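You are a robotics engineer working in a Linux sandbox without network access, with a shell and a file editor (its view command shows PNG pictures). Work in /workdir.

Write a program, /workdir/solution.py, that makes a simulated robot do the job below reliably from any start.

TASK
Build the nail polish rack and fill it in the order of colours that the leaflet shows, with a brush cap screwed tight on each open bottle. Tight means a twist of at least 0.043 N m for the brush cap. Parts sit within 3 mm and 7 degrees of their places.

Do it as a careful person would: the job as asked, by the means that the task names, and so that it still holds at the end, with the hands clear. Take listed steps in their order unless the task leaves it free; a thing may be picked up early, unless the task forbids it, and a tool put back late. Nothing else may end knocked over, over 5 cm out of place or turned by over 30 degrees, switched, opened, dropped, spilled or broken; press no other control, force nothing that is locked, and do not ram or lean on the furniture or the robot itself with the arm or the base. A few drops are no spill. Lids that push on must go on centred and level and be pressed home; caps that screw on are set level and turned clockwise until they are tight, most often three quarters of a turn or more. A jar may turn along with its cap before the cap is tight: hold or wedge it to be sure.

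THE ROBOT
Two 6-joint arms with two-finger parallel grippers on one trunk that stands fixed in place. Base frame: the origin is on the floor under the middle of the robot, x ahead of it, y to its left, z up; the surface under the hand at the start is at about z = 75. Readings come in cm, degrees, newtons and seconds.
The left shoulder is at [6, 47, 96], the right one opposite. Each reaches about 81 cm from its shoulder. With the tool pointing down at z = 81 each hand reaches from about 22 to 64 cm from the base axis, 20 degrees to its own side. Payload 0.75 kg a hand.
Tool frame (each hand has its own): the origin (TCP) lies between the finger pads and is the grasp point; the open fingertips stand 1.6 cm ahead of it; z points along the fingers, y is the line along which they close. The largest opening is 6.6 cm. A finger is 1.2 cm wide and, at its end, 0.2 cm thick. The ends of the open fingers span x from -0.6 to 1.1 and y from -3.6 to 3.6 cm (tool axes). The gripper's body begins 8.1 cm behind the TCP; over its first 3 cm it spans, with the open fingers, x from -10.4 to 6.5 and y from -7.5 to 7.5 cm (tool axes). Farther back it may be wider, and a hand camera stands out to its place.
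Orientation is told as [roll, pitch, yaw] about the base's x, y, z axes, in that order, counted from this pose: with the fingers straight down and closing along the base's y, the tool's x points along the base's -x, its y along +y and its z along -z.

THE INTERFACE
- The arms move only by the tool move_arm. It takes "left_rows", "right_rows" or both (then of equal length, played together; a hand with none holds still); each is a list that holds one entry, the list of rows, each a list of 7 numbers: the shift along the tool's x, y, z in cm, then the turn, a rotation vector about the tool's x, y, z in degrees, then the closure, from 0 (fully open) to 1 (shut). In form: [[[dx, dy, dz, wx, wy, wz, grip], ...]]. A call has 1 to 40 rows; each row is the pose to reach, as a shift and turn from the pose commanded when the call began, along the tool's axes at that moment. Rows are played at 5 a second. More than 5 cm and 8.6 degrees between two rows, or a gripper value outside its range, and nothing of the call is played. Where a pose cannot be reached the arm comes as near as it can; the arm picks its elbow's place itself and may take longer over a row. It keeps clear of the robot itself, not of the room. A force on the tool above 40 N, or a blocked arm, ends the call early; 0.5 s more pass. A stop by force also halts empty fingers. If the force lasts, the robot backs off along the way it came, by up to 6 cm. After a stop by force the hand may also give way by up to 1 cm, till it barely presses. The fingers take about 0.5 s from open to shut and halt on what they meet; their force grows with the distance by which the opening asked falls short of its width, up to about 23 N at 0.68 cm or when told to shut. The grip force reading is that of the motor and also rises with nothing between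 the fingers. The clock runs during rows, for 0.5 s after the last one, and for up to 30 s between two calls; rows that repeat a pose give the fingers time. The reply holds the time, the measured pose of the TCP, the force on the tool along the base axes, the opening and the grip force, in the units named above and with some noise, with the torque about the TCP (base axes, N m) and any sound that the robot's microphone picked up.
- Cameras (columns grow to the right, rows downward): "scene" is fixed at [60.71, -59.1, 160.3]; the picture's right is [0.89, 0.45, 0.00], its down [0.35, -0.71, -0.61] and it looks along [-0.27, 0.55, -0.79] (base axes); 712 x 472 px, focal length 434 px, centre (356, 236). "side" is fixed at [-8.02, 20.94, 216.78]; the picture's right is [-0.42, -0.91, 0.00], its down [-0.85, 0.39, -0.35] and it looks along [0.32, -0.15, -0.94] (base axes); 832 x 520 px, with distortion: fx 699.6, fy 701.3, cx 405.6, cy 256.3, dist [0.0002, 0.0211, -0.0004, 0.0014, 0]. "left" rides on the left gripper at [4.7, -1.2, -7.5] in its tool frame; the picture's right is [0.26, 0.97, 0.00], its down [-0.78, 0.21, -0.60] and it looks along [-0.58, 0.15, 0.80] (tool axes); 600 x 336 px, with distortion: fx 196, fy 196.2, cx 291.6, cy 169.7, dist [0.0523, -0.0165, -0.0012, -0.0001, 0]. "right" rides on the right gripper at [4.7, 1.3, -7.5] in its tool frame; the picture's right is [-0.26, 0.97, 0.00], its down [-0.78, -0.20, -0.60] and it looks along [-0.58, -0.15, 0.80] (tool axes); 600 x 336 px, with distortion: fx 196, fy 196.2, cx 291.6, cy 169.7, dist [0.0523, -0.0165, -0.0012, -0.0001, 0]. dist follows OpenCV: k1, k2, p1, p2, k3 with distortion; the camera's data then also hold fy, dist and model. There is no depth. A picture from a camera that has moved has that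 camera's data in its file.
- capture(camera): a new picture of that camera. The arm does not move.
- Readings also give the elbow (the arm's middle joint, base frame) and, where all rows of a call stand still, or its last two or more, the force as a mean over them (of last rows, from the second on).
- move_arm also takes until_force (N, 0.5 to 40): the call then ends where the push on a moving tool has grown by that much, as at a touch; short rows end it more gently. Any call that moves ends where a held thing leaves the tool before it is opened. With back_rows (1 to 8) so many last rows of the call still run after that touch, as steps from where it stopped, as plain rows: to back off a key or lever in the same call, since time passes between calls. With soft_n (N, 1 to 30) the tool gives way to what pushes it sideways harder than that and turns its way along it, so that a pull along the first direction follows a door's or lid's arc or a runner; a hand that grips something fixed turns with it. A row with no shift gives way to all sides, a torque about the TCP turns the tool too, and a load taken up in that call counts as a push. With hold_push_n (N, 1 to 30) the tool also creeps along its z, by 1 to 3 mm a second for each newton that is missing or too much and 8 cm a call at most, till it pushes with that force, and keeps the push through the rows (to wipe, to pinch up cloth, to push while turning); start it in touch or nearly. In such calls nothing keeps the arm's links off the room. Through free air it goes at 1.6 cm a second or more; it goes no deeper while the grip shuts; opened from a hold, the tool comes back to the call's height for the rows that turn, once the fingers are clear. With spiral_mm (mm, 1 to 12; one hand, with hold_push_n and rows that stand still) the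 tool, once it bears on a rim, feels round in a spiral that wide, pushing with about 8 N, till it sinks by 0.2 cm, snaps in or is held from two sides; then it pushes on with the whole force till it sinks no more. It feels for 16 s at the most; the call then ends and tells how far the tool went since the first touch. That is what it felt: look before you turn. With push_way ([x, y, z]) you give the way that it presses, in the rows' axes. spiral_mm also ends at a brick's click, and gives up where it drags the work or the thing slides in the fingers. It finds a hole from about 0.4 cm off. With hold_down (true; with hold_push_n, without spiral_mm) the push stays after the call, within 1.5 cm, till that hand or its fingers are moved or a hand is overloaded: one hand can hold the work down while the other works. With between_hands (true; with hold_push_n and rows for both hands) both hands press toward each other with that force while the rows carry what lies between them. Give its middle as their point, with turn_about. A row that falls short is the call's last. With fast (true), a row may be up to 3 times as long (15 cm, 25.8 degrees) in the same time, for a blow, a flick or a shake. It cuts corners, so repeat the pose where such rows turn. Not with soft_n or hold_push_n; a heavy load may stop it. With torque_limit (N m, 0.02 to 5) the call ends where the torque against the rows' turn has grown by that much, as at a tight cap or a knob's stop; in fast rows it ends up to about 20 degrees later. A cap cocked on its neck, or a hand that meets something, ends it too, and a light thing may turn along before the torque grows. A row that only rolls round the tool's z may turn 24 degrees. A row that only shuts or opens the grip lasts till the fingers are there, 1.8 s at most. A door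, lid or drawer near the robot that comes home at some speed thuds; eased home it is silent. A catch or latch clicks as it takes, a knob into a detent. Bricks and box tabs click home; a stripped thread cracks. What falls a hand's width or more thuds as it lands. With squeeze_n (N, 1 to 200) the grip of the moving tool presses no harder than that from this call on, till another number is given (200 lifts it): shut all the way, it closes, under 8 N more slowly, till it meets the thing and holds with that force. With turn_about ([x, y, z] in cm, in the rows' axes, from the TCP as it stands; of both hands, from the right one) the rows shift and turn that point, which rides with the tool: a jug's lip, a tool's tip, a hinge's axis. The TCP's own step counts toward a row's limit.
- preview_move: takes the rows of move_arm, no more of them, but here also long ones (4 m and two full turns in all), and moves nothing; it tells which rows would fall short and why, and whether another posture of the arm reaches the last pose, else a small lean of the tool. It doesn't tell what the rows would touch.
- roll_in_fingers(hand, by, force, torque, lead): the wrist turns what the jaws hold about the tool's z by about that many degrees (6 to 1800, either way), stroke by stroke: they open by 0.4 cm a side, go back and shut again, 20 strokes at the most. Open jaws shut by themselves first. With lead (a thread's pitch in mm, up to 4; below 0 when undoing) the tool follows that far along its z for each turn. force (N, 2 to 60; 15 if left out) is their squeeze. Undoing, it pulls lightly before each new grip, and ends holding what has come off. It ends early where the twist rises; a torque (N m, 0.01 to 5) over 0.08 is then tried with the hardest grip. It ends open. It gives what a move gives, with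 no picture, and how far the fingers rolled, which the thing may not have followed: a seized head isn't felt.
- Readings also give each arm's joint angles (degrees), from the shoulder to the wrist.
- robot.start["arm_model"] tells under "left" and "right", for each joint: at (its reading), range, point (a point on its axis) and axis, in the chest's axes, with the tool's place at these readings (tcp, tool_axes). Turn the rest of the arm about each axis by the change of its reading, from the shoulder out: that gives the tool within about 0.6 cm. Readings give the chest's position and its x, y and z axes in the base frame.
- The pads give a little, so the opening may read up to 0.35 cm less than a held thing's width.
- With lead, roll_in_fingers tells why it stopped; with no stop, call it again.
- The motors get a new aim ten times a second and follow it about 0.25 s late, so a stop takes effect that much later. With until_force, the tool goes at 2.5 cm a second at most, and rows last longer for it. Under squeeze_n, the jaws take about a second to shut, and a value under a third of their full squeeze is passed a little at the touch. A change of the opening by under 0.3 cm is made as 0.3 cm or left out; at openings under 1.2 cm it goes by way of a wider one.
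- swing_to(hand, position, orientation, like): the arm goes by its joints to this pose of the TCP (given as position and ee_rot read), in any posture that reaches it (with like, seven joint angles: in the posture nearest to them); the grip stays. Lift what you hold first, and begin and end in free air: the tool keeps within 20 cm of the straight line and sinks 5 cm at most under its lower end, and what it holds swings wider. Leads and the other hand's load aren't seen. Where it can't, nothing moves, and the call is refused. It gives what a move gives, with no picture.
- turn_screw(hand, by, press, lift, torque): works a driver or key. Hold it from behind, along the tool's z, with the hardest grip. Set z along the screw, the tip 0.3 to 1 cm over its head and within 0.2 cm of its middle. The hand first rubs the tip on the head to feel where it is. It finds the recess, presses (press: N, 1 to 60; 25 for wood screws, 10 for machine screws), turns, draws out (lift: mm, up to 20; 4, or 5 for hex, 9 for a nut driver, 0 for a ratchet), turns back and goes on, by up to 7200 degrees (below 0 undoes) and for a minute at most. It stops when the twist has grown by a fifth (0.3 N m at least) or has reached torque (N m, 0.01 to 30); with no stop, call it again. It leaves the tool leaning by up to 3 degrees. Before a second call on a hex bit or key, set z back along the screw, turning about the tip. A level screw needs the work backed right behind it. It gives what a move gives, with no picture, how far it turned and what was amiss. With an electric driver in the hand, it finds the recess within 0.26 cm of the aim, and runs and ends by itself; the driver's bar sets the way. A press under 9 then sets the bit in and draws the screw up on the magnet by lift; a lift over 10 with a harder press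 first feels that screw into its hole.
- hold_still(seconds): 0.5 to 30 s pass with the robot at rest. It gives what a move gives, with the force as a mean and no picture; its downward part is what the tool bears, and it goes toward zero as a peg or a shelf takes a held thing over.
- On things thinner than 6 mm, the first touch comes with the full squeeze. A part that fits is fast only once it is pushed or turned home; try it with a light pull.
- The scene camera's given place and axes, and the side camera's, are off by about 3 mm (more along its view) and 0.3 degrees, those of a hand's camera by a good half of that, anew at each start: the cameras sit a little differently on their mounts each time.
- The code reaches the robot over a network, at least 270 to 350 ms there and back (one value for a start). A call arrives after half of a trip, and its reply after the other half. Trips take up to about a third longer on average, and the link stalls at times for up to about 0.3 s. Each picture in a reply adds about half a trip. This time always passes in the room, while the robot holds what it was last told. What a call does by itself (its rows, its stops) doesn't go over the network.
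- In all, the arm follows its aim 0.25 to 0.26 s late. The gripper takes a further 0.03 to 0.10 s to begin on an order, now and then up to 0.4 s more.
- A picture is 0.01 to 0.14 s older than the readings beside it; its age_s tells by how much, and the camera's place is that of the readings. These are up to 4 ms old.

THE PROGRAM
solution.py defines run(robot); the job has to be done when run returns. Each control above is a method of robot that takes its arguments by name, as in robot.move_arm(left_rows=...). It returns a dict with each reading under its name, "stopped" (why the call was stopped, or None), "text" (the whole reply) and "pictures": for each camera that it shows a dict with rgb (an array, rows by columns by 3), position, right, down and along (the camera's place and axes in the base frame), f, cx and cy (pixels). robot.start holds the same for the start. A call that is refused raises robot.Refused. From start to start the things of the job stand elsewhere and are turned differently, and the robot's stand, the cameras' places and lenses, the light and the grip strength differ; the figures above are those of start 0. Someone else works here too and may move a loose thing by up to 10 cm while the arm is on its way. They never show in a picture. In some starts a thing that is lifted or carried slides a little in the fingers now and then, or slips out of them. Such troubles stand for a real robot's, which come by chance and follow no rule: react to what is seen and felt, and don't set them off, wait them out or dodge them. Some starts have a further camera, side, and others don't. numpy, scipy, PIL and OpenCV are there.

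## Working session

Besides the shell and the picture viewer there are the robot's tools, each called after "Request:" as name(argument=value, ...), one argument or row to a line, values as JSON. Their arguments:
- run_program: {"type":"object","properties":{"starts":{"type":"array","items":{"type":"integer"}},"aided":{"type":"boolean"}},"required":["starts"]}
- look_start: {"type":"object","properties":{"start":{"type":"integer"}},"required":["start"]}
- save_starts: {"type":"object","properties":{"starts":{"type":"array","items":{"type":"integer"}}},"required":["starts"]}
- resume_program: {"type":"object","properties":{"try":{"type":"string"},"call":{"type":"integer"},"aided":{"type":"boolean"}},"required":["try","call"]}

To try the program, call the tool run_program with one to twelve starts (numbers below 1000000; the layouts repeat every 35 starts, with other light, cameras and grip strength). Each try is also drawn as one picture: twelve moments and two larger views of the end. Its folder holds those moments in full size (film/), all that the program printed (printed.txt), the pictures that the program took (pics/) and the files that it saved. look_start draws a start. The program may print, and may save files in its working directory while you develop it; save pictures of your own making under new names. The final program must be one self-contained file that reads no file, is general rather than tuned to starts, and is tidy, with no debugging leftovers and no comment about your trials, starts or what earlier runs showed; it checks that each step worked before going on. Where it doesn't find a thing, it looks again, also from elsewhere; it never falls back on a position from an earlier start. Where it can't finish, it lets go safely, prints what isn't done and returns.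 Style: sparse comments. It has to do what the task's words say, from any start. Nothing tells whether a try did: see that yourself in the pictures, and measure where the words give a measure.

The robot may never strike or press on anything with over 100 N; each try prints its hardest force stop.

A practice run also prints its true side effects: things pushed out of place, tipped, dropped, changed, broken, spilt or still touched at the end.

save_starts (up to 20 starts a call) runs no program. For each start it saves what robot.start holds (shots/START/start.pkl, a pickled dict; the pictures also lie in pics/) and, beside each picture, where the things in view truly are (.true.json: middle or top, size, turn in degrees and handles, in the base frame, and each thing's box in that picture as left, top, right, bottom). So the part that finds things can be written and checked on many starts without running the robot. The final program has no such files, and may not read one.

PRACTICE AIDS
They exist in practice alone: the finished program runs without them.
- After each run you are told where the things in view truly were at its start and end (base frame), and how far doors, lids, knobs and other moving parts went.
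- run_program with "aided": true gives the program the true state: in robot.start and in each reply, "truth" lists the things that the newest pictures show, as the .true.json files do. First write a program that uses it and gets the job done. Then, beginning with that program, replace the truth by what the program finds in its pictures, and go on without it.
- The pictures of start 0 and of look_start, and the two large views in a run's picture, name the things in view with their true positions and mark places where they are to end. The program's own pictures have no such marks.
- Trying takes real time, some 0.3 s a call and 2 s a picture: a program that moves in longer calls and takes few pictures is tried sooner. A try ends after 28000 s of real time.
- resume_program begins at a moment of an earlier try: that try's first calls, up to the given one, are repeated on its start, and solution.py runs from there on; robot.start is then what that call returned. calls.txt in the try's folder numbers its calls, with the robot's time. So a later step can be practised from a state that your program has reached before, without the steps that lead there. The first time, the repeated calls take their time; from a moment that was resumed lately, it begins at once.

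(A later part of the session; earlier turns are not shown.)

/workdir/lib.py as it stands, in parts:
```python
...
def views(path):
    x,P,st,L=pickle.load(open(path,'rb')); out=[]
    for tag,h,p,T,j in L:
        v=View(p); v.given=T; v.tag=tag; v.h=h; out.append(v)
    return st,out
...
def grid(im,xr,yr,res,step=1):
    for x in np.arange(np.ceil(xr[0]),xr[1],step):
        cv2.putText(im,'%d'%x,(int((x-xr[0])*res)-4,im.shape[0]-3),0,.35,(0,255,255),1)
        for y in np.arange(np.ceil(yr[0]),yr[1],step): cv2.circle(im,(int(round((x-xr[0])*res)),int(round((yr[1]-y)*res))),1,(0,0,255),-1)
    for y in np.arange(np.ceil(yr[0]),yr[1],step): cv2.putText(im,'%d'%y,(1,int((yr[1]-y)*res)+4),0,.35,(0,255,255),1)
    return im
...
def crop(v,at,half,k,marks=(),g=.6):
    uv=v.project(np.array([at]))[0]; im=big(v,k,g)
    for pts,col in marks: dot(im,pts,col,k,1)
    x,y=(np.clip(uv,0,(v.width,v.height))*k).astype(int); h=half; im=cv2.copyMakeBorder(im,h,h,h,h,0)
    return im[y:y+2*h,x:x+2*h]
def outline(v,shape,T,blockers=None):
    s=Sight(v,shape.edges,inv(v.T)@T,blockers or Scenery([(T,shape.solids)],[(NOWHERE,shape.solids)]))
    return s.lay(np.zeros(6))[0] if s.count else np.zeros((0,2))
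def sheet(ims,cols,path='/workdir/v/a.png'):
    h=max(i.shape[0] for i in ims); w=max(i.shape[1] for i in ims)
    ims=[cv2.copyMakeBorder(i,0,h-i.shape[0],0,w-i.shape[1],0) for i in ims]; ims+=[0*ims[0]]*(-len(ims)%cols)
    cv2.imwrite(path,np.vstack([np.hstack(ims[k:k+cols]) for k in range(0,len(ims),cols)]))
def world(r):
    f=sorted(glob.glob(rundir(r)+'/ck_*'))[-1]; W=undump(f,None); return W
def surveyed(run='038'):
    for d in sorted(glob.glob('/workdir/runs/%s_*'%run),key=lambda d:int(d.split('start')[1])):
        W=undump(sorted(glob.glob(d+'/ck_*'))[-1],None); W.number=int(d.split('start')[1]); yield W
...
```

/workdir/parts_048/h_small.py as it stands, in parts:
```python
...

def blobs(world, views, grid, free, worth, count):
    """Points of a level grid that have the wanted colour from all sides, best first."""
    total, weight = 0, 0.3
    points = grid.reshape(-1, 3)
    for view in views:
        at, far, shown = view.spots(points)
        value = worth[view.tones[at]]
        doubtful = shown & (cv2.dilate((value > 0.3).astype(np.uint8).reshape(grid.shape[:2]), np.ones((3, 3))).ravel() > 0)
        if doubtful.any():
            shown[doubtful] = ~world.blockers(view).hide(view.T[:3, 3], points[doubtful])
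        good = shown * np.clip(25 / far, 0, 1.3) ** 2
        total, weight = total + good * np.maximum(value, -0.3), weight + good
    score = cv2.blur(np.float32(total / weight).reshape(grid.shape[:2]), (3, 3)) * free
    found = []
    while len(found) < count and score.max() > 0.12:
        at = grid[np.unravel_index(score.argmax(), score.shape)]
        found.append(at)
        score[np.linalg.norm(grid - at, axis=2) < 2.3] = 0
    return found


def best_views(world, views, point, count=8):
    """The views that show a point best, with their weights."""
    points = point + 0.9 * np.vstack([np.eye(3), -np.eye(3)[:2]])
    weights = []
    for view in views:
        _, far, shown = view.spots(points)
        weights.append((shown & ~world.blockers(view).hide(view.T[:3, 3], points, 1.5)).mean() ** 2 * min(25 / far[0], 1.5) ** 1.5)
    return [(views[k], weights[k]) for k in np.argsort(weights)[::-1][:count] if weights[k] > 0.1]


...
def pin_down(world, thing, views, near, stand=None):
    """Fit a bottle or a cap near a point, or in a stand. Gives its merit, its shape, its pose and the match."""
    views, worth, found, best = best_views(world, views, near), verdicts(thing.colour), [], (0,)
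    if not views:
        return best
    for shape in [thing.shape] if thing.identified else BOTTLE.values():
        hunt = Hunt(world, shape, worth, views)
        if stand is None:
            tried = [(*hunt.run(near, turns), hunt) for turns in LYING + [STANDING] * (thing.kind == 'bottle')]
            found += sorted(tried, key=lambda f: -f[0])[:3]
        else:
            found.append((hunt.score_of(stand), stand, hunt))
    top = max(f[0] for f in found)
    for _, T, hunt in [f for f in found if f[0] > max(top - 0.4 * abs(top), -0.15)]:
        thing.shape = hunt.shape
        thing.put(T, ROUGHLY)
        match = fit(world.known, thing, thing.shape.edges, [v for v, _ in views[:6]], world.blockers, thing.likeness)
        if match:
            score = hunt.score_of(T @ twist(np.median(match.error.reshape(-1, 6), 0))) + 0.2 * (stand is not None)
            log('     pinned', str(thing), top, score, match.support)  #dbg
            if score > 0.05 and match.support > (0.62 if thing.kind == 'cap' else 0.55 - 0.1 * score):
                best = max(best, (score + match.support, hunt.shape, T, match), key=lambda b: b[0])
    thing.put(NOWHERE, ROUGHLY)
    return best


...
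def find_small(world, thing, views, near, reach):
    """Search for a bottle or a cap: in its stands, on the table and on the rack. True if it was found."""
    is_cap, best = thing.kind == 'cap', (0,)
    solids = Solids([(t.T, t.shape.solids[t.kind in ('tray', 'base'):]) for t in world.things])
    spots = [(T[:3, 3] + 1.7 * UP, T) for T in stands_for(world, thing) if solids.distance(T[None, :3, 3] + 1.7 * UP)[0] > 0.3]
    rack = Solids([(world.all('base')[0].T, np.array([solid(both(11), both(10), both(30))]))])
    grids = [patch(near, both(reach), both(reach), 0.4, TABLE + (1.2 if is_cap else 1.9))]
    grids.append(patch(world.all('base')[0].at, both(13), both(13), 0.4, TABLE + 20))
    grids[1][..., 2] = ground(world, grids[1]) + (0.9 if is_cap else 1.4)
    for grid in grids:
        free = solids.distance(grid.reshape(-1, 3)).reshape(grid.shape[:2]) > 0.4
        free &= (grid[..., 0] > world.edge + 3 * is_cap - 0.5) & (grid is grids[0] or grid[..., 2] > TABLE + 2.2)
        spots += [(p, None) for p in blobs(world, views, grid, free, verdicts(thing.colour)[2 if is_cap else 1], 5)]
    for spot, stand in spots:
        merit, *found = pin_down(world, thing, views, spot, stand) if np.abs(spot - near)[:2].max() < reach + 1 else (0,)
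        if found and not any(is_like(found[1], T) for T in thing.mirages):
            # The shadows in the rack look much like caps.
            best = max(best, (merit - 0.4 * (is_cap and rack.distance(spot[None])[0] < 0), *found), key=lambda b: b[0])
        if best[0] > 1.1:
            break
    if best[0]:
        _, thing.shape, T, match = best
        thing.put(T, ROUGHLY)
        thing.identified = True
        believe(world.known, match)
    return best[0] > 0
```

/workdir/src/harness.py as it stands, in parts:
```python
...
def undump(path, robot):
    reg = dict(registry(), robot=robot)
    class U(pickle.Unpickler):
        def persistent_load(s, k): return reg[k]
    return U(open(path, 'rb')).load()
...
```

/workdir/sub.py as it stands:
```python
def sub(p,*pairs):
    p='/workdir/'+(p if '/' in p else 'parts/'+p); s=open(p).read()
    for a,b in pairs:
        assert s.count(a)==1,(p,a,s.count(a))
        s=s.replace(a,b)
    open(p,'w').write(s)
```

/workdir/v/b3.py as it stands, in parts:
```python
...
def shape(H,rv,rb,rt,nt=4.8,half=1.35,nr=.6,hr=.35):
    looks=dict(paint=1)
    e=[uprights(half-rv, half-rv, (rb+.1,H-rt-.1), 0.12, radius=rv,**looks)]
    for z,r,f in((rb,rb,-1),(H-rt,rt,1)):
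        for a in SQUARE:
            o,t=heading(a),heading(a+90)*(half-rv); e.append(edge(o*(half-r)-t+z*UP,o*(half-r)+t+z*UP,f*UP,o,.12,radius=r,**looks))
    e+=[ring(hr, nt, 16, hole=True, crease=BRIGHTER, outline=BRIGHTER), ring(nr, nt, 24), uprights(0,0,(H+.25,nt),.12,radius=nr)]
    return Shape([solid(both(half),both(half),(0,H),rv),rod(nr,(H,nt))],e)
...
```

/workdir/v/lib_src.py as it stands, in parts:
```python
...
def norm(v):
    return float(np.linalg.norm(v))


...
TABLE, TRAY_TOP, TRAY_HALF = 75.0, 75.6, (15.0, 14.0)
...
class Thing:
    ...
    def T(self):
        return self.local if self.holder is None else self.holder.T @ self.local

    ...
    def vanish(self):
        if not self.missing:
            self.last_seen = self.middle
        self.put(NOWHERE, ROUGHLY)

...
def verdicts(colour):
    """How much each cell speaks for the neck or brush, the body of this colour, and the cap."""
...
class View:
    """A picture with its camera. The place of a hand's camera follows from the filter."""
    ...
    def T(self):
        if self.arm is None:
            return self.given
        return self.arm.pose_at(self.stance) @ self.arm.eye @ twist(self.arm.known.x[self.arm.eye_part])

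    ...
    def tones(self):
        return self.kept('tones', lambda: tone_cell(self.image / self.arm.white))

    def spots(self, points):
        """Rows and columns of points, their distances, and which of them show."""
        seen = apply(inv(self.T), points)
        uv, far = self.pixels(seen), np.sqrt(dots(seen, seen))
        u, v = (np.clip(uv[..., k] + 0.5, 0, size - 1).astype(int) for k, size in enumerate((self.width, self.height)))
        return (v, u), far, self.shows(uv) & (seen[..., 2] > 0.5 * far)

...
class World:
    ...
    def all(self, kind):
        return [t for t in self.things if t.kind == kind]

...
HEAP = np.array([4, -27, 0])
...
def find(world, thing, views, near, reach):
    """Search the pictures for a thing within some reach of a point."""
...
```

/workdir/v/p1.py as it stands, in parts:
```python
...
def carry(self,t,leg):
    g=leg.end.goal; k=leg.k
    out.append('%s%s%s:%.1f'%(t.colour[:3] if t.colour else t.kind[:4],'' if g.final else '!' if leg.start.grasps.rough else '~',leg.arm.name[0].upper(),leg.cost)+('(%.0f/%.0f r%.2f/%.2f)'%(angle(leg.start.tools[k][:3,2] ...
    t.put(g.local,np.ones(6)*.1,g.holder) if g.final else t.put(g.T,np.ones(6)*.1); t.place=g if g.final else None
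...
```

```bash
cd /workdir; cat parts/f_arm.py; cat parts/c_gripper.py
```

```text
# ---------------------------------------------------------------- arms

# Spreads of an arm's errors: its mount, its joints' zeros, their give under weight, and the tool on the wrist.
ARM_SPREAD = [0.5, 0.5, 0.5, 0.5, 0.5, 0.5, 1.5, 1.8, 1.8, 1.8, 1.8, 1.0,
              0, 0.12, 0.15, 0.5, 0.5, 0, 0.3, 0.3, 0.3, 1.8, 1.8, 1.8]
WANDER = np.array([0.05, 0.05, 0.05, 0.15, 0.15, 0.15])
NOT_WORTH_TURNING = np.array([0.04, 0.05, 0.07, 0.14, 0.1, 0.25])
GIVE = np.array([1.33, 0.216, 0.252, 5.5, 1.55, 5.5])  # degrees for each N m


class Play:
    """The band in which friction lets each joint rest off its command. Its width is learnt on the way."""

    SCATTER = np.array([0.1, 0.12, 0.15, 0.16, 0.15, 0.22])

    def __init__(self):
        self.scale = np.ones(6)
        self.P = np.tile(np.diag([1.0, 0.2 ** 2]), (6, 1, 1))

    def band(self, q):
        load = weight_torques(q)
        half = np.array([0.15, 0.05, 0.1, 0.1, 0.17, 0.15]) + np.array([0, 0.17, 0.07, 0, 0, 0]) * np.abs(load)
        return np.array([0, 0.17, 0.1, 2.0, 0.8, 0]) * load, half * self.scale

    def command(self, q, sense):
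        middle, half = self.band(q)
        return q - middle + sense * half

    def loosen(self, way):
        self.P[:, 0, 0] += min(way, 60) * 0.05 ** 2
        self.P[:, 1, 1] = np.minimum(self.P[:, 1, 1] + way * 0.006 ** 2, 0.2 ** 2)

    def learn(self, q, command, sense):
        """The command, corrected by where the joints that were driven have come to rest."""
        H = np.c_[np.ones(6), -sense * self.band(q)[1] / self.scale] * np.abs(sense)[:, None]
        PH = np.einsum('jab,jb->ja', self.P, H)
        gain = PH / (dots(H, PH) + self.SCATTER ** 2)[:, None]
        step = gain * (self.command(q, sense) - command)[:, None]
        self.P -= gain[:, :, None] * PH[:, None]
        self.scale = np.clip(self.scale + step[:, 1], 0.5, 1.8)
        return command + step[:, 0]


class Stance:
    """One reading of an arm."""

    def __init__(self, arm, T, joints):
        T = shift(-SHOULDER[arm.name]) @ T
        exact = inverse(T)
        self.q = exact if exact is not None and np.abs(exact - joints).max() < 1.5 else joints
        self.rest = inv(forward(self.q)) @ T
        self.load = weight_torques(self.q)


class Arm:
    def __init__(self, robot, known, name):
        self.robot, self.known, self.name = robot, known, name
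        self.part = known.block(ARM_SPREAD)
        self.wander_part = known.block(WANDER)
        self.eye_part = known.block([0.17, 0.17, 0.2, 0.2, 0.2, 0.2])
        self.stance = self.held = self.view = self.other = self.white = None
        self.read(robot.start)
        self.eye = inv(self.reading) @ View(robot.start['pictures'][name]).given
        self.play, self.command, self.sense = Play(), self.q.copy(), np.zeros(6)
        self.grip = self.held_width = 0.0

    def read(self, reply):
        def value(key):
            return reply[f'{self.name}_{key}']
        side = -1 if self.name == 'left' else 1
        self.joints = np.array(value('joint angles'))[[0, 1, 3, 4, 5, 6]] * (side, 1, 1, side, 1, side)
        self.width = value('grip_width')
        roll, pitch, yaw = value('ee_rot')
        self.observe(pose(rz(yaw) @ ry(pitch) @ rx(roll) @ FINGERS_DOWN, value('position')))
        self.torque = -self.reading[:3, 2] @ value('wrist_torque')
        return reply

    def observe(self, reading):
        if self.stance:
            far, turned = gap(self.reading, reading)
            self.known.fade(self.wander_part, np.exp(-far / 25 - turned / 60 - 0.002), WANDER)
        self.reading, self.stance = reading, Stance(self, reading, self.joints)

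    @property
    def q(self):
        return self.stance.q

    @property
    def T(self):
        return self.pose_at(self.stance)

    @property
    def mount(self):
        return shift(SHOULDER[self.name]) @ twist(self.known.x[self.part][:6])

    def true_joints(self, q, load):
        errors = self.known.x[self.part]
        return q + errors[6:12] + errors[12:18] * load

    def tool(self, now=True):
        return twist(self.known.x[self.part][18:] + self.known.x[self.wander_part] * now)

    def pose_at(self, stance):
        return self.mount @ forward(self.true_joints(stance.q, stance.load)) @ stance.rest @ self.tool(stance is self.stance)

    def pose_of(self, q):
        return self.mount @ forward(self.true_joints(q, weight_torques(q))) @ self.tool()

    def jacobian(self, stance=None):
        stance = stance or self.stance
        T, mount = self.pose_at(stance), self.mount
        _, axes, points = links(self.true_joints(stance.q, stance.load))
        axes = axes @ mount[:3, :3].T
        joints = np.hstack([cross(apply(mount, points), axes) * RAD, axes]).T
        J = self.known.own(self.wander_part, T) * (stance is self.stance)
        J[:, self.part] = np.hstack([adjoint(mount), joints, joints * stance.load, adjoint(T)])
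        return J

    def solve(self, T, exact=True):
        """Joint readings at which the tool truly stands at T, or None."""
        true = inverse(inv(self.mount) @ T @ inv(self.tool()))
        if true is None:
            return None
        q = true - self.known.x[self.part][6:12]
        if exact:
            q = q - self.known.x[self.part][12:18] * weight_torques(q)
        return q

    def look(self):
        self.view = View(self.robot.capture(camera=self.name)['pictures'][self.name], self)
        return self.view

    def send(self, commands, grips=None, **options):
        """Play joint commands as rows."""
        back, grips = inv(forward(self.command)), np.clip([self.grip] if grips is None else grips, 0, 1)
        reply = self.move([[*untwist(back @ forward(command)), grips[min(k, len(grips) - 1)]]
                           for k, command in enumerate(commands)], **options)
        self.command = np.array(commands[-1])
        if reply['stopped']:
            self.command = self.play.command(self.q, 0)
            self.play.P[:, 0, 0] = 1
            if self.held:
                self.move([[0] * 6 + [self.grip]] * 4)
        if self.held and self.width < self.held_width - min(0.35, 0.6 * self.held_width):
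            thing, self.held = self.held, None
            thing.vanish()
            raise Lost(thing, 'has slipped out of the fingers')
        return reply

    def move(self, rows, **options):
        rows = np.array(rows, float).tolist()
        try:
            reply = self.robot.move_arm(**{f'{self.name}_rows': [rows]}, **options)
        except self.robot.Refused as refusal:
            raise Failed(f'a move was refused: {refusal}') from refusal
        self.grip = rows[-1][6]
        self.other.read(reply)
        return self.read(reply)

    def commands_for(self, path, bias, driven):
        """Commands that make up for friction along a path of joint angles, in steps that a row allows.
        Joints with a sign in driven are driven that way all along."""
        commands, at, self.sense = [self.command], self.q, np.zeros(6)
        ahead = np.array([*path[2:], path[-1], path[-1]])[:len(path)]
        bias = np.broadcast_to(bias, (len(path), 6))
        for q, soon, extra in zip([at, *path], [ahead[0], *ahead], [bias[0], *bias]):
            turning = np.abs(soon - at) > NOT_WORTH_TURNING
            self.sense = np.where(driven, driven, np.where(turning, np.sign(soon - at), self.sense))
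            at = np.where((q - at) * self.sense > 0, q, at)
            lead = 0.8 if len(commands) == 1 else 1
            last, command = commands[-1], self.play.command(at, lead * self.sense) + extra
            far, turned = gap(forward(last), forward(command))
            count = int(max(far / 4.6, turned / 7.9, np.abs(command - last).max() / 14)) + 1
            commands += [last + (command - last) * (k + 1) / count for k in range(count)]
        return commands[1:]

    def follow(self, path, free=True, bias=0.0, driven=0, **options):
        start = self.reading
        commands = self.commands_for(path, bias, driven)
        for k in range(0, len(commands), 40):
            reply = self.send(commands[k:k + 40], **options)
            if reply['stopped']:
                return reply
        far, turned = gap(start, self.reading)
        self.play.loosen(far + turned / 3)
        if free:
            self.command = self.play.learn(self.q, self.command, self.sense)
        return reply

    def sweep(self, stops, speed=1.0):
        """Go through these joint angles, easing in and out."""
        stops = np.array([self.q, *stops])
        rows = [0.0]
        for a, b in zip(stops, stops[1:]):
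            poses = [forward(a + (b - a) * s) for s in np.linspace(0, 1, 5)]
            rows.append(rows[-1] + 1e-3 + 4 * max(max(np.divide(gap(A, B), (4.2, 7.4))) for A, B in zip(poses, poses[1:])))
        count = int(rows[-1] / speed) + 3
        pace = np.minimum(1, np.minimum(np.arange(1, count + 1) / 2.0, np.arange(count, 0, -1) ** 1.5 / 5.0))
        along = np.cumsum(pace) / pace.sum() * rows[-1]
        return self.follow(np.array([np.interp(along, rows, stops[:, j]) for j in range(6)]).T)

    def path_to(self, T, shares):
        start = self.T
        path = [self.solve(between(start, T, s)) for s in shares]
        if any(q is None for q in path):
            raise Failed('a pose is out of reach')
        return path

    def line(self, T, step=1.0, **options):
        """Go straight to T."""
        far, turned = gap(self.T, T)
        count = int(max(far / step, turned / (3 * step))) + 2
        return self.follow(self.path_to(T, 1 - (1 - np.arange(1, count + 1) / count) ** 1.6), **options)

    def levers(self, point):
        """How each joint moves a point, and its axis."""
        _, axes, points = links(self.q)
        return cross(axes, point - apply(self.mount, points)), axes

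    def bearing(self, point, force):
        """How far the joints give when the tool bears down on a point."""
        return -GIVE * self.levers(point)[0][:, 2] * force / 100

    def press(self, T, point, force, sway=0.0, twirl=0.0):
        """Go to T and bear down on a point, in such a way that the soft joints do not push it aside.
        Meanwhile these joints can sway the point (cm) and twirl the tool about the upright (degrees)."""
        bias, (moves, axes) = self.bearing(point, force), self.levers(point)
        if not sway:
            return self.line(T, 0.3, free=False, bias=bias)
        soft = GIVE > 1
        J = np.hstack([moves * RAD, axes * (0.03, 0.03, 0.1)]).T * soft
        time = np.arange(1, 17)
        size = np.sin(np.minimum(time / 15, 1) * np.pi) ** 0.5
        wanted = np.zeros((16, 6))
        wanted[:, 0], wanted[:, 1], wanted[:, 5] = sway * np.cos(time), sway * np.sin(time), 0.1 * twirl * np.sin(1.45 * time)
        bias = bias + size[:, None] * wanted @ J @ np.linalg.inv(J.T @ J + 0.05 ** 2 * np.eye(6))
        return self.follow(self.path_to(T, np.minimum(time / 13, 1)), False, bias)

    def miss(self, T, point=(0, 0, 0)):
        """How far a point of the tool is from where it would be with the tool at T (world axes)."""
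        return apply(self.T, point) - apply(T, point)

    def trim(self, T, within=0.1, point=(0, 0, 0), tries=4, weights=(1, 1, 0.5)):
        for _ in range(tries):
            if norm(self.miss(T, point) * weights) < within and gap(self.T, T)[1] < 0.7:
                break
            self.line(T, 0.3)

    def open_to(self, width):
        self.send([self.command] * 2, [1 - width / OPEN], squeeze_n=200)

    def shut_on(self, width, squeeze=200):
        """Close gently on something of this width. True if it is there."""
        self.send([self.command] * 5, [1 - (self.width + width) / 2 / OPEN, 1 - width / OPEN, 1], squeeze_n=squeeze)
        self.held_width = self.width
        return abs(self.width + 0.1 - width) < 0.3

    def release(self, opening):
        self.send([self.command] * 4, 1 - np.linspace(self.width, opening, 3) / OPEN, squeeze_n=200)


# ---------------------------------------------------------------- gripper

OPEN, TIP, PAD_X = 6.6, 1.65, 0.3
# Cross-sections of a finger: z, its two x limits, and how far its inner and outer face stand off the gap.
FINGER = np.array([[TIP, -0.2, 0.85, 0.0, 0.2], [-1.5, -1.25, 1.5, 0.2, 1.45], [-3.4, -1.9, 1.9, 0.35, 2.3],
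                   [-4.6, -2.3, 2.6, 0.4, 2.7], [-6.5, -2.6, 2.7, 0.4, 3.0]])
FINGER_LINES = np.array([[[0.85, 0.03, TIP], [1.48, 1.43, -1.5]], [[-0.17, 0.01, TIP], [-1.22, 0.28, -1.5]]])
HAND_SOLIDS = np.array([solid(both(2.6), both(7.5), (-9.6, -6.5)), solid((3.4, 6.4), both(2.6), (-10.5, -6.4)),
                        solid((-10.5, -2.6), both(2.7), (-13.2, -8.1)), solid(both(3.4), both(3.8), (-15, -9.6)),
                        solid(both(3.0), both(3.0), (-23, -15))])
HAND_SKIN = np.vstack([skin_of(s, 1.7) for s in HAND_SOLIDS])


def finger_section(z):
    return np.array([np.interp(-z, -FINGER[:, 0], FINGER[:, k]) for k in range(1, 5)])


def finger_skin():
    points = []
    for z in (TIP, 1.3, 0.9, 0.4, -0.2, -0.8, -1.5, -2.1, -2.7, -3.4, -4, -4.6, -5.5, -6.5):
        x0, x1, y0, y1 = finger_section(z)
        xs = np.linspace(x0, x1, 2 + int((x1 - x0) / 0.9))
        points += [(x, y, z) for x in xs for y in (y0, y1)]
        points += [(x, (y0 + y1) / 2, z) for x in (x0, x1) if y1 - y0 > 1]
    return np.array(points)


FINGER_SKIN = finger_skin()


def both_fingers(points, width):
    one = points + EY * width / 2
    return np.vstack([one, one * (1, -1, 1)])


def gripper_skin(width):
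    return np.vstack([both_fingers(FINGER_SKIN, width), HAND_SKIN])


def gripper_solids(width):
    solids = list(HAND_SOLIDS)
    cuts = (TIP, 0.7, -0.4, -1.6, -3.0, -6.5)
    for front, back in zip(cuts, cuts[1:]):
        x0, x1, _, y = finger_section(back)
        solids += [solid((x0, x1), (s * width / 2, s * (width / 2 + y)), (back, front)) for s in (-1, 1)]
    return np.array(solids)


def finger_edges():
    """The outlines by which a hand's camera finds its own open fingers."""
    edges = []
    for s in (-1, 1):
        outer, inner = (FINGER_LINES + EY * OPEN / 2) * (1, s, 1)
        edges += [edge(a, b, out, out, 0.12, outline=DARKER)
                  for a, b, out in ((*outer, s * EY), (*inner, -s * EY - EX), (outer[0], inner[0], UP))]
    return np.vstack(edges)
```

```bash
cd /workdir; ./lc 048_start46 "== ck 795" 75; ls runs/048_start46/snap | awk -F_ '$1>=795 && $1<=892' | tr '\n' ' '
```

```text
== ck 795 stroke t=1635
== ck 795 screwed t=1635
LEG cap left 7.07 7.07 ROUGH False w 2.74 tilts 37.69 35.96 [.02 3.54 -.03 3.44] [61.64 3.15 75.79] 92.13| cap b2.4 n64 s0.00 x0 NO| cap b9.3 n64 s0.00 x0 NO
TROUBLE the cap is not where it was 798
== ck 798 trouble t=1646| pink b0.9 n103 s0.91 x5 | settle cap [.02 .02]| cap b3.1 n89 s0.02 x1 NO| cap b6.3 n89 s0.13 x22 NO| pinned cap .43 .36 .93| pinned cap .43 .37 .92| pinned cap .43 .12 .59
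find cap True [60.84 12.56 75.88] 89.65
LEG cap left 6.00 11.36 False w 1.70 tilts 21.34 21.09 [.03 2.5 .02 2.4 ] [60.28 10.96 75.89] 89.65| cap b2.3 n65 s0.97 x3 | cap b1.2 n66 s0.93 x11 
missed [-.11 .65 .71 -1.18 -.11 -.33] 1.70 2.66
TROUBLE the cap is not between the fingers 832
== ck 832 trouble t=1722| pink b0.8 n108 s0.83 x1 | settle cap [.52 .53]| cap b1.2 n120 s0.55 x1 
LEG cap left 8.29 8.29 True w 1.70 tilts 36.27 60.01 [-.15 2.5 .47 2.9 ] [60.96 10.84 75.88] 82.87| cap b2.7 n67 s0.67 x1 | cap b1.2 n60 s0.64 x1 | cap b3.1 n32 s0.64 x2 
in hand [.19 -.04 .16 -.03 -2.08 -.55] [.04 .03 .1 1.06 1.08 1.4 ] 1.65| pink b0.4 n38 s0.80 x0 | cap b0.7 n19 s0.70 x1 | pink b0.4 n89 s0.79 x1 | cap b0.9 n47 s0.55 x4 
hover [-.17 .01 3.52] [.04 .04 .03 .59 .64 1.46]| pink b0.4 n49 s0.61 x0 | cap b0.8 n42 s0.42 x5 NO| cap b7.1 n42 s0.44 x3 NO
brush [.03 .03 .67] [.02 .03 .67]| pink b0.5 n46 s0.39 x9 | cap b1.5 n46 s0.39 x4 NO| cap b7.2 n46 s0.46 x3 NO
sunk [-.05 -.28 .46] .68 .46| cap b1.7 n66 s0.46 x8 NO| cap b8.5 n66 s0.46 x2 NO
END cap [-.05 -.28 .46] .67 
== ck 891 carried cap t=1835
idle [.03 .02 .02 -. .03]| pink b0.4 n26 s0.82 x14 
twister [.04 -.01 -.09] 4.23 F [2. -3. 5.] w 4.23
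rolled -97.43 49.00 felt .009 tq .029 [-.01 .05 -.34] [.02 -.13 -.25] F [-7. 9. 2.] w 1.57
rolled -48.82 98.00 felt .015 tq .040 [-.01 .07 -.38] [-. -.05 -.28] F [2. -6. 13.] w 1.57
rolled .16 147.00 felt .005 tq .035 [-.02 .1 -.43] [.02 -.08 -.29] F [5. -9. 15.] w 1.57
rolled 48.68 196.00 felt .021 tq .051 [-.01 .04 -.47] [-.01 .15 -.29] F [-3. 4. 8.] w 1.57
rolled 97.00 245.00 felt .099 tq .130 [-. .07 -.52] [-.02 -.07 -.28] F [4. -6. 11.] w 1.57
rolled 104.64 253.00 felt .047 tq .077 [-. .13 -.52] [-. -.16 -.3 ] F [5. -11. 15.] w 1.57
rolled 112.25 261.00 felt .051 tq .082 [-.01 .14 -.53] [.01 -.01 -.3 ] F [1. -2. 11.] w 1.57
rolled 119.76 269.00 felt .031 tq .062 [. .15 -.54] [-.02 -.04 -.3 ] F [3. -7. 12.] w 1.57
rolled 127.39 277.00 felt -.001 tq .032 [-. .15 -.55] [. -. -.3] F [-2. 1. 10.] w 1.57
rolled 145.60 295.61 felt .013 tq .045 [.01 .14 -.56] [-.02 .04 -.31] F [-1. 1. 10.] w 1.57
== ck 917 stroke t=1892| pink b0.5 n62 s0.27 x1 NO
twister [.04 .05 .02] 4.17 F [-1. -. 4.] w 4.17
rolled -97.02 344.61 felt -.023 tq .010 [-.01 -.01 -.25] [.03 .03 -.2 ] F [-7. 11. 1.] w 1.57
rolled -48.15 393.61 felt -.046 tq -.014 [-.04 .06 -.3 ] [.07 -.17 -.17] F [-8. 12. 2.] w 1.57
rolled .58 442.61 felt .059 tq .091 [-.03 .1 -.34] [-.04 -.1 -.2 ] F [3. -7. 12.] w 1.57
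rolled 8.44 450.61 felt .001 tq .033 [. .07 -.35] [-.08 .06 -.21] F [6. -12. 13.] w 1.57
rolled 16.13 458.61 felt .026 tq .058 [.02 .03 -.36] [-.03 .1 -.18] F [-7. 10. 2.] w 1.57
rolled 64.90 507.61 felt .017 tq .050 [.03 .03 -.4 ] [-.03 .02 -.18] F [-6. 11. 2.] w 1.57
rolled 113.49 556.61 felt .062 tq .096 [.06 .04 -.45] [-.08 -.03 -.21] F [5. -10. 14.] w 1.57
rolled 121.20 564.61 felt .048 tq .081 [.08 .06 -.45] [-.06 -.06 -.2 ] F [-. -2. 8.] w 1.57
rolled 128.66 572.61 felt .047 tq .081 [.09 .1 -.46] [-.03 -.09 -.2 ] F [2. -7. 12.] w 1.57
rolled 145.88 589.95 felt .047 tq .084 [.11 .11 -.48] [-.03 -.01 -.23] F [2. -6. 11.] w 1.57
== ck 936 stroke t=1936| pink b0.5 n60 s0.27 x2 NO
twister [.03 -.05 .04] 4.17 F [2. -4. 4.] w 4.17
0798_cap_0_0.jpg 0803_tier_1_71.jpg 0804_tier_1_72.jpg 0806_cap_0_13.jpg 0806_cap_0_2.jpg 0809_tier_1_77.jpg 0812_tier_1_76.jpg 0835_tier_1_70.jpg 0837_tier_1_77.jpg 0837_tier_1_79.jpg 0841_cap_1_55.jpg 0864_base_0_46.jpg 0864_cap_1_55.jpg 0864_tier_1_71.jpg 0869_cap_0_41.jpg 0869_cap_0_43.jpg 0869_tier_1_72.jpg 0869_tier_1_76.jpg 0887_bottle_1_38.jpg 0887_cap_0_39.jpg 0887_cap_0_45.jpg 0891_cap_0_45.jpg 0891_tier_1_76.jpg 
```

```bash
cd /workdir; cat v/sh.py; ./py v/sh.py 048_start46 796 860 5 0.55
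```

```text
# ./py v/sh.py RUN from to [cols scale [x0 x1 y0 y1]]
from lib import *
S=shots_of(sys.argv[1]); a,b=int(sys.argv[2]),int(sys.argv[3]); cols=int(sys.argv[4]) if len(sys.argv)>4 else 3; k=float(sys.argv[5]) if len(sys.argv)>5 else .8
box=[int(x) for x in sys.argv[6:10]]
ims=[]
for n in sorted(S):
    if a<=n<=b:
        im=cv2.imread(S[n]); im=im[box[2]:box[3],box[0]:box[1]] if box else im
        im=np.uint8(255*(im/255.)**.7); im=cv2.resize(im,None,fx=k,fy=k,interpolation=cv2.INTER_AREA if k<1 else cv2.INTER_CUBIC); cv2.putText(im,'%d %s'%(n,os.path.basename(S[n]).split('_')[1][0]),(3,14),0,.5,(0,255,255),1); ims.append(im)
sheet(ims,cols); print(len(ims))
20
```

View /workdir/v/a.png

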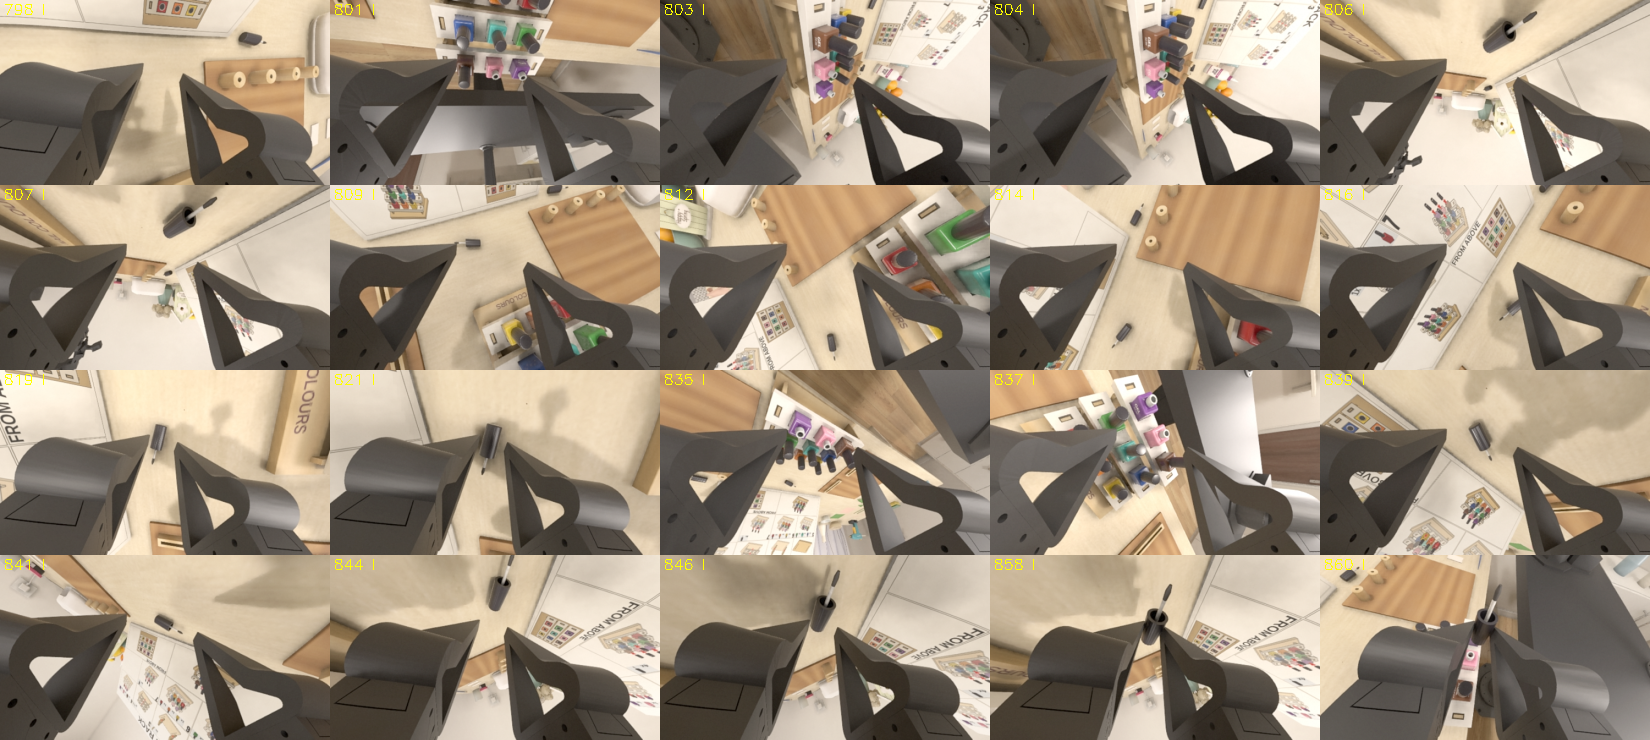

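```bash
cd /workdir; cat parts/h_find.py; cat v/t4.py; ls runs/048_start44/ck_* | head -3; ./lg 048_start44 "find cap|pinned cap|TROUBLE|== ck.*surv" | head -60
```

```text
# ---------------------------------------------------------------- finding flat things

class Plan:
    """A square map of one level plane."""

    def __init__(self, middle, reach, z, cell):
        self.middle, self.z, self.cell, self.half = np.array(middle[:2], float), z, cell, int(reach / cell)
        steps = np.arange(-self.half, self.half + 1) * cell
        y, x = np.meshgrid(steps, steps)
        self.points = np.dstack([x + middle[0], y + middle[1], np.full_like(x, z)])

    def shown(self, view, image):
        """The image laid on the map, and how good the view of each cell is."""
        seen = apply(inv(view.T), self.points)
        uv = view.pixels(seen)
        far = np.linalg.norm(seen, axis=2)
        usable = view.shows(uv) & (seen[..., 2] > 0.45 * far)
        return view.sample(image, uv), usable * ((view.T[2, 3] - self.z) / far) ** 6 * (view.focal[0] / far) ** 2

    def slopes(self, views, blur):
        total, weight = np.zeros(self.points.shape[:2] + (2,)), 1e-6
        for view in views:
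            light, good = self.shown(view, np.log(view.image.mean(2) + 15))
            good = cv2.erode(good, np.ones((5, 5)))
            slopes = np.dstack(np.gradient(cv2.GaussianBlur(light, (0, 0), blur / self.cell)))
            total += np.clip(slopes * blur / self.cell / 0.08, -1, 1) * good[..., None]
            weight = weight + good
        return (total / weight[..., None]).astype(np.float32)


def scan(plan, slopes, rectangles, yaws, count=4):
    """Best places (score, pose) for a pattern of rectangles: x and y limits, how the inside compares, weight."""
    size, c = 2 * plan.half + 1, plan.half
    pad = int(max(np.abs([x + y for x, y, *_ in rectangles]).max(), 1) / plan.cell) + 2
    best, best_yaw = np.full((size, size), -np.inf, np.float32), np.zeros((size, size))
    total = sum(2 * (np.ptp(x) + np.ptp(y)) * w for x, y, _, w in rectangles) / plan.cell
    for yaw in yaws:
        R = rz(yaw)[:2, :2]
        back = np.c_[R.T, c - R.T @ (c, c)]
        turned = np.pad(cv2.warpAffine(slopes, back, (size, size), flags=cv2.WARP_INVERSE_MAP | cv2.INTER_LINEAR) @ R.astype(np.float32),
                        ((pad, pad), (pad, pad), (0, 0)))
        sums = {False: (turned[..., 0].cumsum(1), turned[..., 1].cumsum(0))}
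        sums[True] = (np.abs(turned[..., 0]).cumsum(1), np.abs(turned[..., 1]).cumsum(0))
        score = 0
        for x, y, sense, weight in rectangles:
            (x0, x1), (y0, y1) = (np.round(np.array(k) / plan.cell).astype(int) + pad for k in (x, y))
            across, along = sums[sense == EITHER]

            def at(image, i, j):
                return image[i:i + size, j:j + size]
            low = at(across, x0, y1) - at(across, x0, y0) + at(along, x1, y0) - at(along, x0, y0)
            high = at(across, x1, y1) - at(across, x1, y0) + at(along, x1, y1) - at(along, x0, y1)
            score = score + weight * (low + high if sense == EITHER else sense * (low - high))
        score = cv2.warpAffine(np.float32(score / total), back, (size, size))
        best_yaw[score > best] = yaw
        best = np.maximum(best, score)
    found = []
    for _ in range(count):
        i, j = np.unravel_index(best.argmax(), best.shape)
        found.append((float(best[i, j]), pose(rz(best_yaw[i, j]), plan.points[i, j])))
        cv2.circle(best, (int(j), int(i)), int(2.5 / plan.cell), -np.inf, -1)
    return found


BASE_PATTERN = [((s - 0.6, s + 0.6), SLOT_Y, DARKER, 1.0) for s in both(SLOT_X)] + [(both(10), both(8.8), EITHER, 0.3)]
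TRAY_PATTERN = [(both(TRAY_HALF[0]), both(TRAY_HALF[1]), DARKER, 1.0)]
TIER_PATTERN = [((c - 1.4, c + 1.4), both(1.4), DARKER, 1.0) for c in (-POCKET_PITCH, 0, POCKET_PITCH)]
TIER_PATTERN += [((c - 0.4, c + 0.4), both(0.85), DARKER, 1.0) for c in both(SLOT_X)] + [(both(9.4), both(2.1), BRIGHTER, 0.5)]
from lib import *
import lib
sys.path.insert(0,'v'); from s6 import true_bottles
ims=[]; L_=[]
lib.log=lambda *a:L_.append(a)
def short(x): return ' '.join(('%.2f'%y).replace('0.','.') for y in x)
for W in surveyed(os.environ.get('R','038')):
    if len(sys.argv)>1 and str(W.number) not in sys.argv[1:]: continue
    t0=time.time(); tr=W.all('tray'); mid=(tr[0].at+tr[1].at)/2; V=W.views['right']; learn_white(W,W.arms['right'],V,mid); learn_white(W,W.arms['left'],W.views['left'],mid)
    W.edge=find_table_edge(W,V+W.views['left'],mid); L=true_bottles(W)
    lf=W.all('leaflet')[0]; ok=W.settle(lf,[flat(mid[0] + 18.4, mid[1], TABLE + 0.4, -90) @ pose(rx(60))], (1, 1, 0.3, 0.5, 1, 1.5),V,.3)
    W.order=read_leaflet(lf,V); print('start',W.number,ok,short(L_[-1][1]),''.join(c[:2] for c in L_[-1][2])); find_dryer(W,V,mid)
    grid=patch(mid,(-24,32),(-57,5),.4,76.9)
    for c in PAINTS:
        b=W.add('bottle',BOTTLE[True],NOWHERE,np.ones(6),c); L_.clear(); ok=find_small(W,b,V,grid); capped=b.shape is BOTTLE[True]; T=b.T
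        ctr=apply(T,(0,0,3.55 if capped else 2.4)); t=min(L,key=lambda t:norm(t['centre']-ctr)); dy=wrap(yaw_of(T)-t['yaw'],90) if t['tilt']<30 else 0; dt=angle(T[:3,2],UP)-t['tilt']
        bad=not ok or capped!=(max(t['size'])>6) or norm(ctr-t['centre'])>.45 or abs(dy)>4 or abs(dt)>4
        if bad or c=='brown': print('  ',c,ok,[short(l[3:]) for l in L_],'cap' if capped else 'open',short(ctr-t['centre']),'tilt %.0f/%.0f yaw %.0f'%(angle(T[:3,2],UP),t['tilt'],dy))
    L_.clear(); print('   caps',[find_small(W,W.add('cap',CAP,NOWHERE,np.ones(6)),V,grid) for k in range(4)],[short(l[3:]) for l in L_ if l[4]>.5],'%.0fs'%(time.time()-t0))
    for v in V+W.views['left']+W.fixed: v.cache={}
    dump(W,'v/w%d.pkl'%W.number)
runs/048_start44/ck_0123.pkl
runs/048_start44/ck_0143.pkl
runs/048_start44/ck_0175.pkl
 pinned cap .46 .32 .95
 pinned cap .46 .33 .94
find cap True [60.72 -14.55 76.36] 91.14
 pinned cap .42 .36 .90
 pinned cap .42 .34 .80
find cap True [62.59 -24.38 76.43] 92.80
 pinned cap .45 .40 .86
 pinned cap .45 .41 .87
 pinned cap .45 .21 .40
find cap True [63.98 -40.48 76.37] 91.36
 pinned cap .06 -.05 .39
 pinned cap .06 -.08 .47
find cap False [. . -100.] .00
find cap False [. . -100.] .00
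find cap False [. . -100.] .00
find cap False [. . -100.] .00
 pinned cap .49 .47 .17
 pinned cap .49 .36 .26
 pinned cap .49 .30 .79
find cap True [41.66 -49.96 75.9 ] 92.11
== ck 123 surveyed t=294 cpu=22
TROUBLE the purple bottle has slid in the fingers 380
TROUBLE the tier does not take the purple bottle 457
TROUBLE the tier does not take the green bottle 623
TROUBLE the tier does not take the yellow bottle 729
TROUBLE the cap is not where it was 832
find cap False [. . -100.] .00
 pinned cap .16 .11 .27
 pinned cap .16 .09 .28
 pinned cap .16 .06 .29
 pinned cap .33 .09 .57
 pinned cap .33 .19 .34
 pinned cap .33 .23 .28
 pinned cap .13 .11 .25
 pinned cap .13 .07 .26
 pinned cap .13 .07 .11
find cap False [. . -100.] .00
 pinned cap .16 .12 .26
 pinned cap .16 .08 .31
 pinned cap .16 .07 .31
 pinned cap .33 .19 .26
 pinned cap .33 .10 .61
 pinned cap .33 .22 .36
 pinned cap .14 .10 .25
 pinned cap .14 .08 .25
 pinned cap .14 .05 .12
find cap False [. . -100.] .00
 pinned cap .33 .37 .60
 pinned cap .33 .20 .42
 pinned cap .33 .27 .35
 pinned cap .28 .10 .47
 pinned cap .28 .17 .25
 pinned cap .28 .17 .45
 pinned cap .02 .02 .39
 pinned cap .02 .05 .33
 pinned cap .10 .09 .12
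 pinned cap .10 .07 .24
 pinned cap .10 .05 .32
 pinned cap .23 .12 .38
 pinned cap .23 .07 .31
```

```bash
cd /workdir; cat > /tmp/e1.py <<'EOF'
from sub import sub
sub('h_small.py',
('''def blobs(world, views, grid, free, worth, count):
    """Points of a level grid that have the wanted colour from all sides, best first."""
    total, weight = 0, 0.3
    points = grid.reshape(-1, 3)
    for view in views:
        at, far, shown = view.spots(points)
        value = worth[view.tones[at]]
''','''def sighted(world, thing, view, points):
    """As View.spots; but a black cap shows only where the table is behind it, not the robot's dark stand."""
    at, far, shown = view.spots(points)
    if thing.kind == 'cap':
        eye = view.T[:3, 3]
        shown &= eye[0] + (points[:, 0] - eye[0]) * (eye[2] - TABLE) / np.maximum(eye[2] - points[:, 2], 0.1) > world.edge + 0.2
    return at, far, shown


def blobs(world, thing, views, grid, free, count=5):
    """Points of a level grid that have the thing's colour from all sides, best first."""
    total, weight = 0, 0.3
    points, worth = grid.reshape(-1, 3), verdicts(thing.colour)[thing.shape.paints[0]]
    for view in views:
        at, far, shown = sighted(world, thing, view, points)
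        value = worth[view.tones[at]]
'''),
('''def best_views(world, views, point, count=8):''','''def best_views(world, thing, views, point, count=8):'''),
('''        _, far, shown = view.spots(points)
        weights.append(''','''        _, far, shown = sighted(world, thing, view, points)
        weights.append('''),
('best_views(world, views, near), verdicts','best_views(world, thing, views, near), verdicts'),
('''(grid[..., 0] > world.edge + 3 * is_cap - 0.5)''','''(grid[..., 0] > world.edge - 0.5)'''),
('''blobs(world, views, grid, free, verdicts(thing.colour)[2 if is_cap else 1], 5)]''','''blobs(world, thing, views, grid, free)]'''))
EOF
PYTHONPATH=. python3 /tmp/e1.py
cat > v/r1.py <<'EOF'
# refind caps in survey views: ./py v/r1.py RUNPREFIX [starts]
from lib import *
import lib
L_=[]; lib.log=lambda *a:L_.append(a)
ims=[]
for pre in sys.argv[1].split(','):
  for d in sorted(glob.glob('/workdir/runs/%s_*'%pre),key=lambda d:int(d.split('start')[1])):
    n=int(d.split('start')[1])
    if len(sys.argv)>2 and str(n) not in sys.argv[2:]: continue
    J=undump(sorted(glob.glob(d+'/ck_*'))[0],None); W=J.world
    if not getattr(W,'views',None): print(n,'no views'); continue
    V=W.views[1]; old=[c.middle for c in W.all('cap')]
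    for c in W.all('cap'): c.vanish(); c.mirages=[]
    out=[]; t0=time.time()
    for c in W.all('cap'):
        L_.clear(); ok=find(W,c,V,W.middle+HEAP,32)
        pins=[l for l in L_ if 'pinned' in l[0]]; b=max(pins,key=lambda l:l[3]+l[4]) if pins else (0,0,0,0,0)
        same=ok and min(norm(c.middle-o) for o in old)<.6
        out.append(('%.2f/%.2f'%(b[3],b[4]))+('' if same else ' NEW %s'%c.middle if ok else ' NONE'))
        if ok and (not same or b[3]+b[4]<1.15):
            for v,w in best_views(W,c,V,c.middle,2):
                im=crop(v,c.middle,90,3,[(outline(v,c.shape,c.T),(0,255,0))]); cv2.putText(im,'%d %.2f'%(n,b[3]+b[4]),(3,14),0,.5,(0,0,255),1); ims.append(im)
    lost=[o for o in old if min(norm(c.middle-o) for c in W.all('cap'))>.6]
    print(n,'edge %.1f'%W.edge,out,'GONE' if lost else '',*lost,'%.0fs'%(time.time()-t0),flush=True)
if ims: sheet(ims,8)
EOF
./py v/r1.py 048,041
```

```text
35 edge 23.9 ['0.36/0.81', '0.31/0.90', '0.30/0.88', '0.31/0.91']  2s
36 edge 18.7 ['0.30/0.92', '0.45/0.81', '0.31/0.94', '0.33/0.90']  2s
37 edge 18.6 ['0.30/0.81', '0.36/0.88', '0.27/0.89', '0.22/0.82']  3s
38 edge 23.9 ['0.31/0.86', '0.33/0.89', '0.49/0.80', '0.38/0.74']  2s
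39 edge 18.6 ['0.43/0.91', '0.40/0.85', '0.43/0.87', '0.38/0.90']  2s
40 edge 16.4 ['0.36/0.82', '0.23/0.87', '0.45/0.57', '0.46/0.71 NEW [ 15.29 -49.81  75.82]'] GONE [ 43.7  -39.61  76.52] 4s
41 edge 29.2 ['0.37/0.91', '0.27/0.94', '0.28/0.97', '0.24/0.96']  2s
42 edge 18.6 ['0.34/0.87', '0.41/0.87', '0.22/0.88', '0.31/0.74']  3s
43 edge 16.5 ['0.36/0.79', '0.23/0.89', '0.26/0.90', '0.40/0.75 NEW [ 16.68 -24.83  76.36]'] GONE [ 48.97 -23.64  75.89] 3s
44 edge 29.0 ['0.32/0.96', '0.48/0.96 NEW [ 29.39 -25.46  75.62]', '0.37/0.90', '0.41/0.87'] GONE [ 40.71 -51.37  75.84] 2s
45 edge 18.6 ['0.36/0.86', '0.33/0.78', '0.26/0.92', '0.27/0.91']  2s
46 edge 28.8 ['0.35/0.97', '0.39/0.96', '0.55/0.95', '0.33/0.93']  2s
13 edge 28.8 ['0.39/0.89', '0.39/0.92', '0.44/0.88', '0.30/0.88']  2s
23 edge 23.9 ['0.27/0.88', '0.29/0.91', '0.33/0.86', '0.24/0.77']  3s
24 edge 24.1 ['0.43/0.89', '0.41/0.92', '0.35/0.91', '0.33/0.93']  2s
25 edge 24.0 ['0.41/0.72', '0.34/0.84', '0.45/0.84', '0.44/0.79']  2s
27 edge 23.9 ['0.38/0.89', '0.41/0.72', '0.43/0.90', '0.33/0.95']  2s
28 edge 19.2 ['0.23/0.94', '0.25/0.92', '0.26/0.83', '0.18/0.82 NEW [ 52.36 -31.67  76.46]'] GONE [18.58 -7.04 76.03] 3s
29 edge 19.0 ['0.45/0.88', '0.38/0.92', '0.24/0.92', '0.28/0.74 NEW [ 18.13 -32.67  76.13]'] GONE [ 57.54 -17.85  75.79] 3s
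30 edge 23.3 ['0.37/0.74', '0.35/0.78', '0.27/0.90', '0.24/0.90']  2s
31 edge 18.6 ['0.31/0.90', '0.23/0.93', '0.24/0.89', '0.17/0.87']  3s
32 edge 18.6 ['0.37/0.83', '0.26/0.90', '0.33/0.90', '0.22/0.88']  2s
33 edge 19.0 ['0.34/0.87', '0.41/0.90', '0.33/0.88', '0.25/0.93']  2s
34 edge 23.9 ['0.27/0.92', '0.25/0.93', '0.35/0.86', '0.29/0.85']  2s
```

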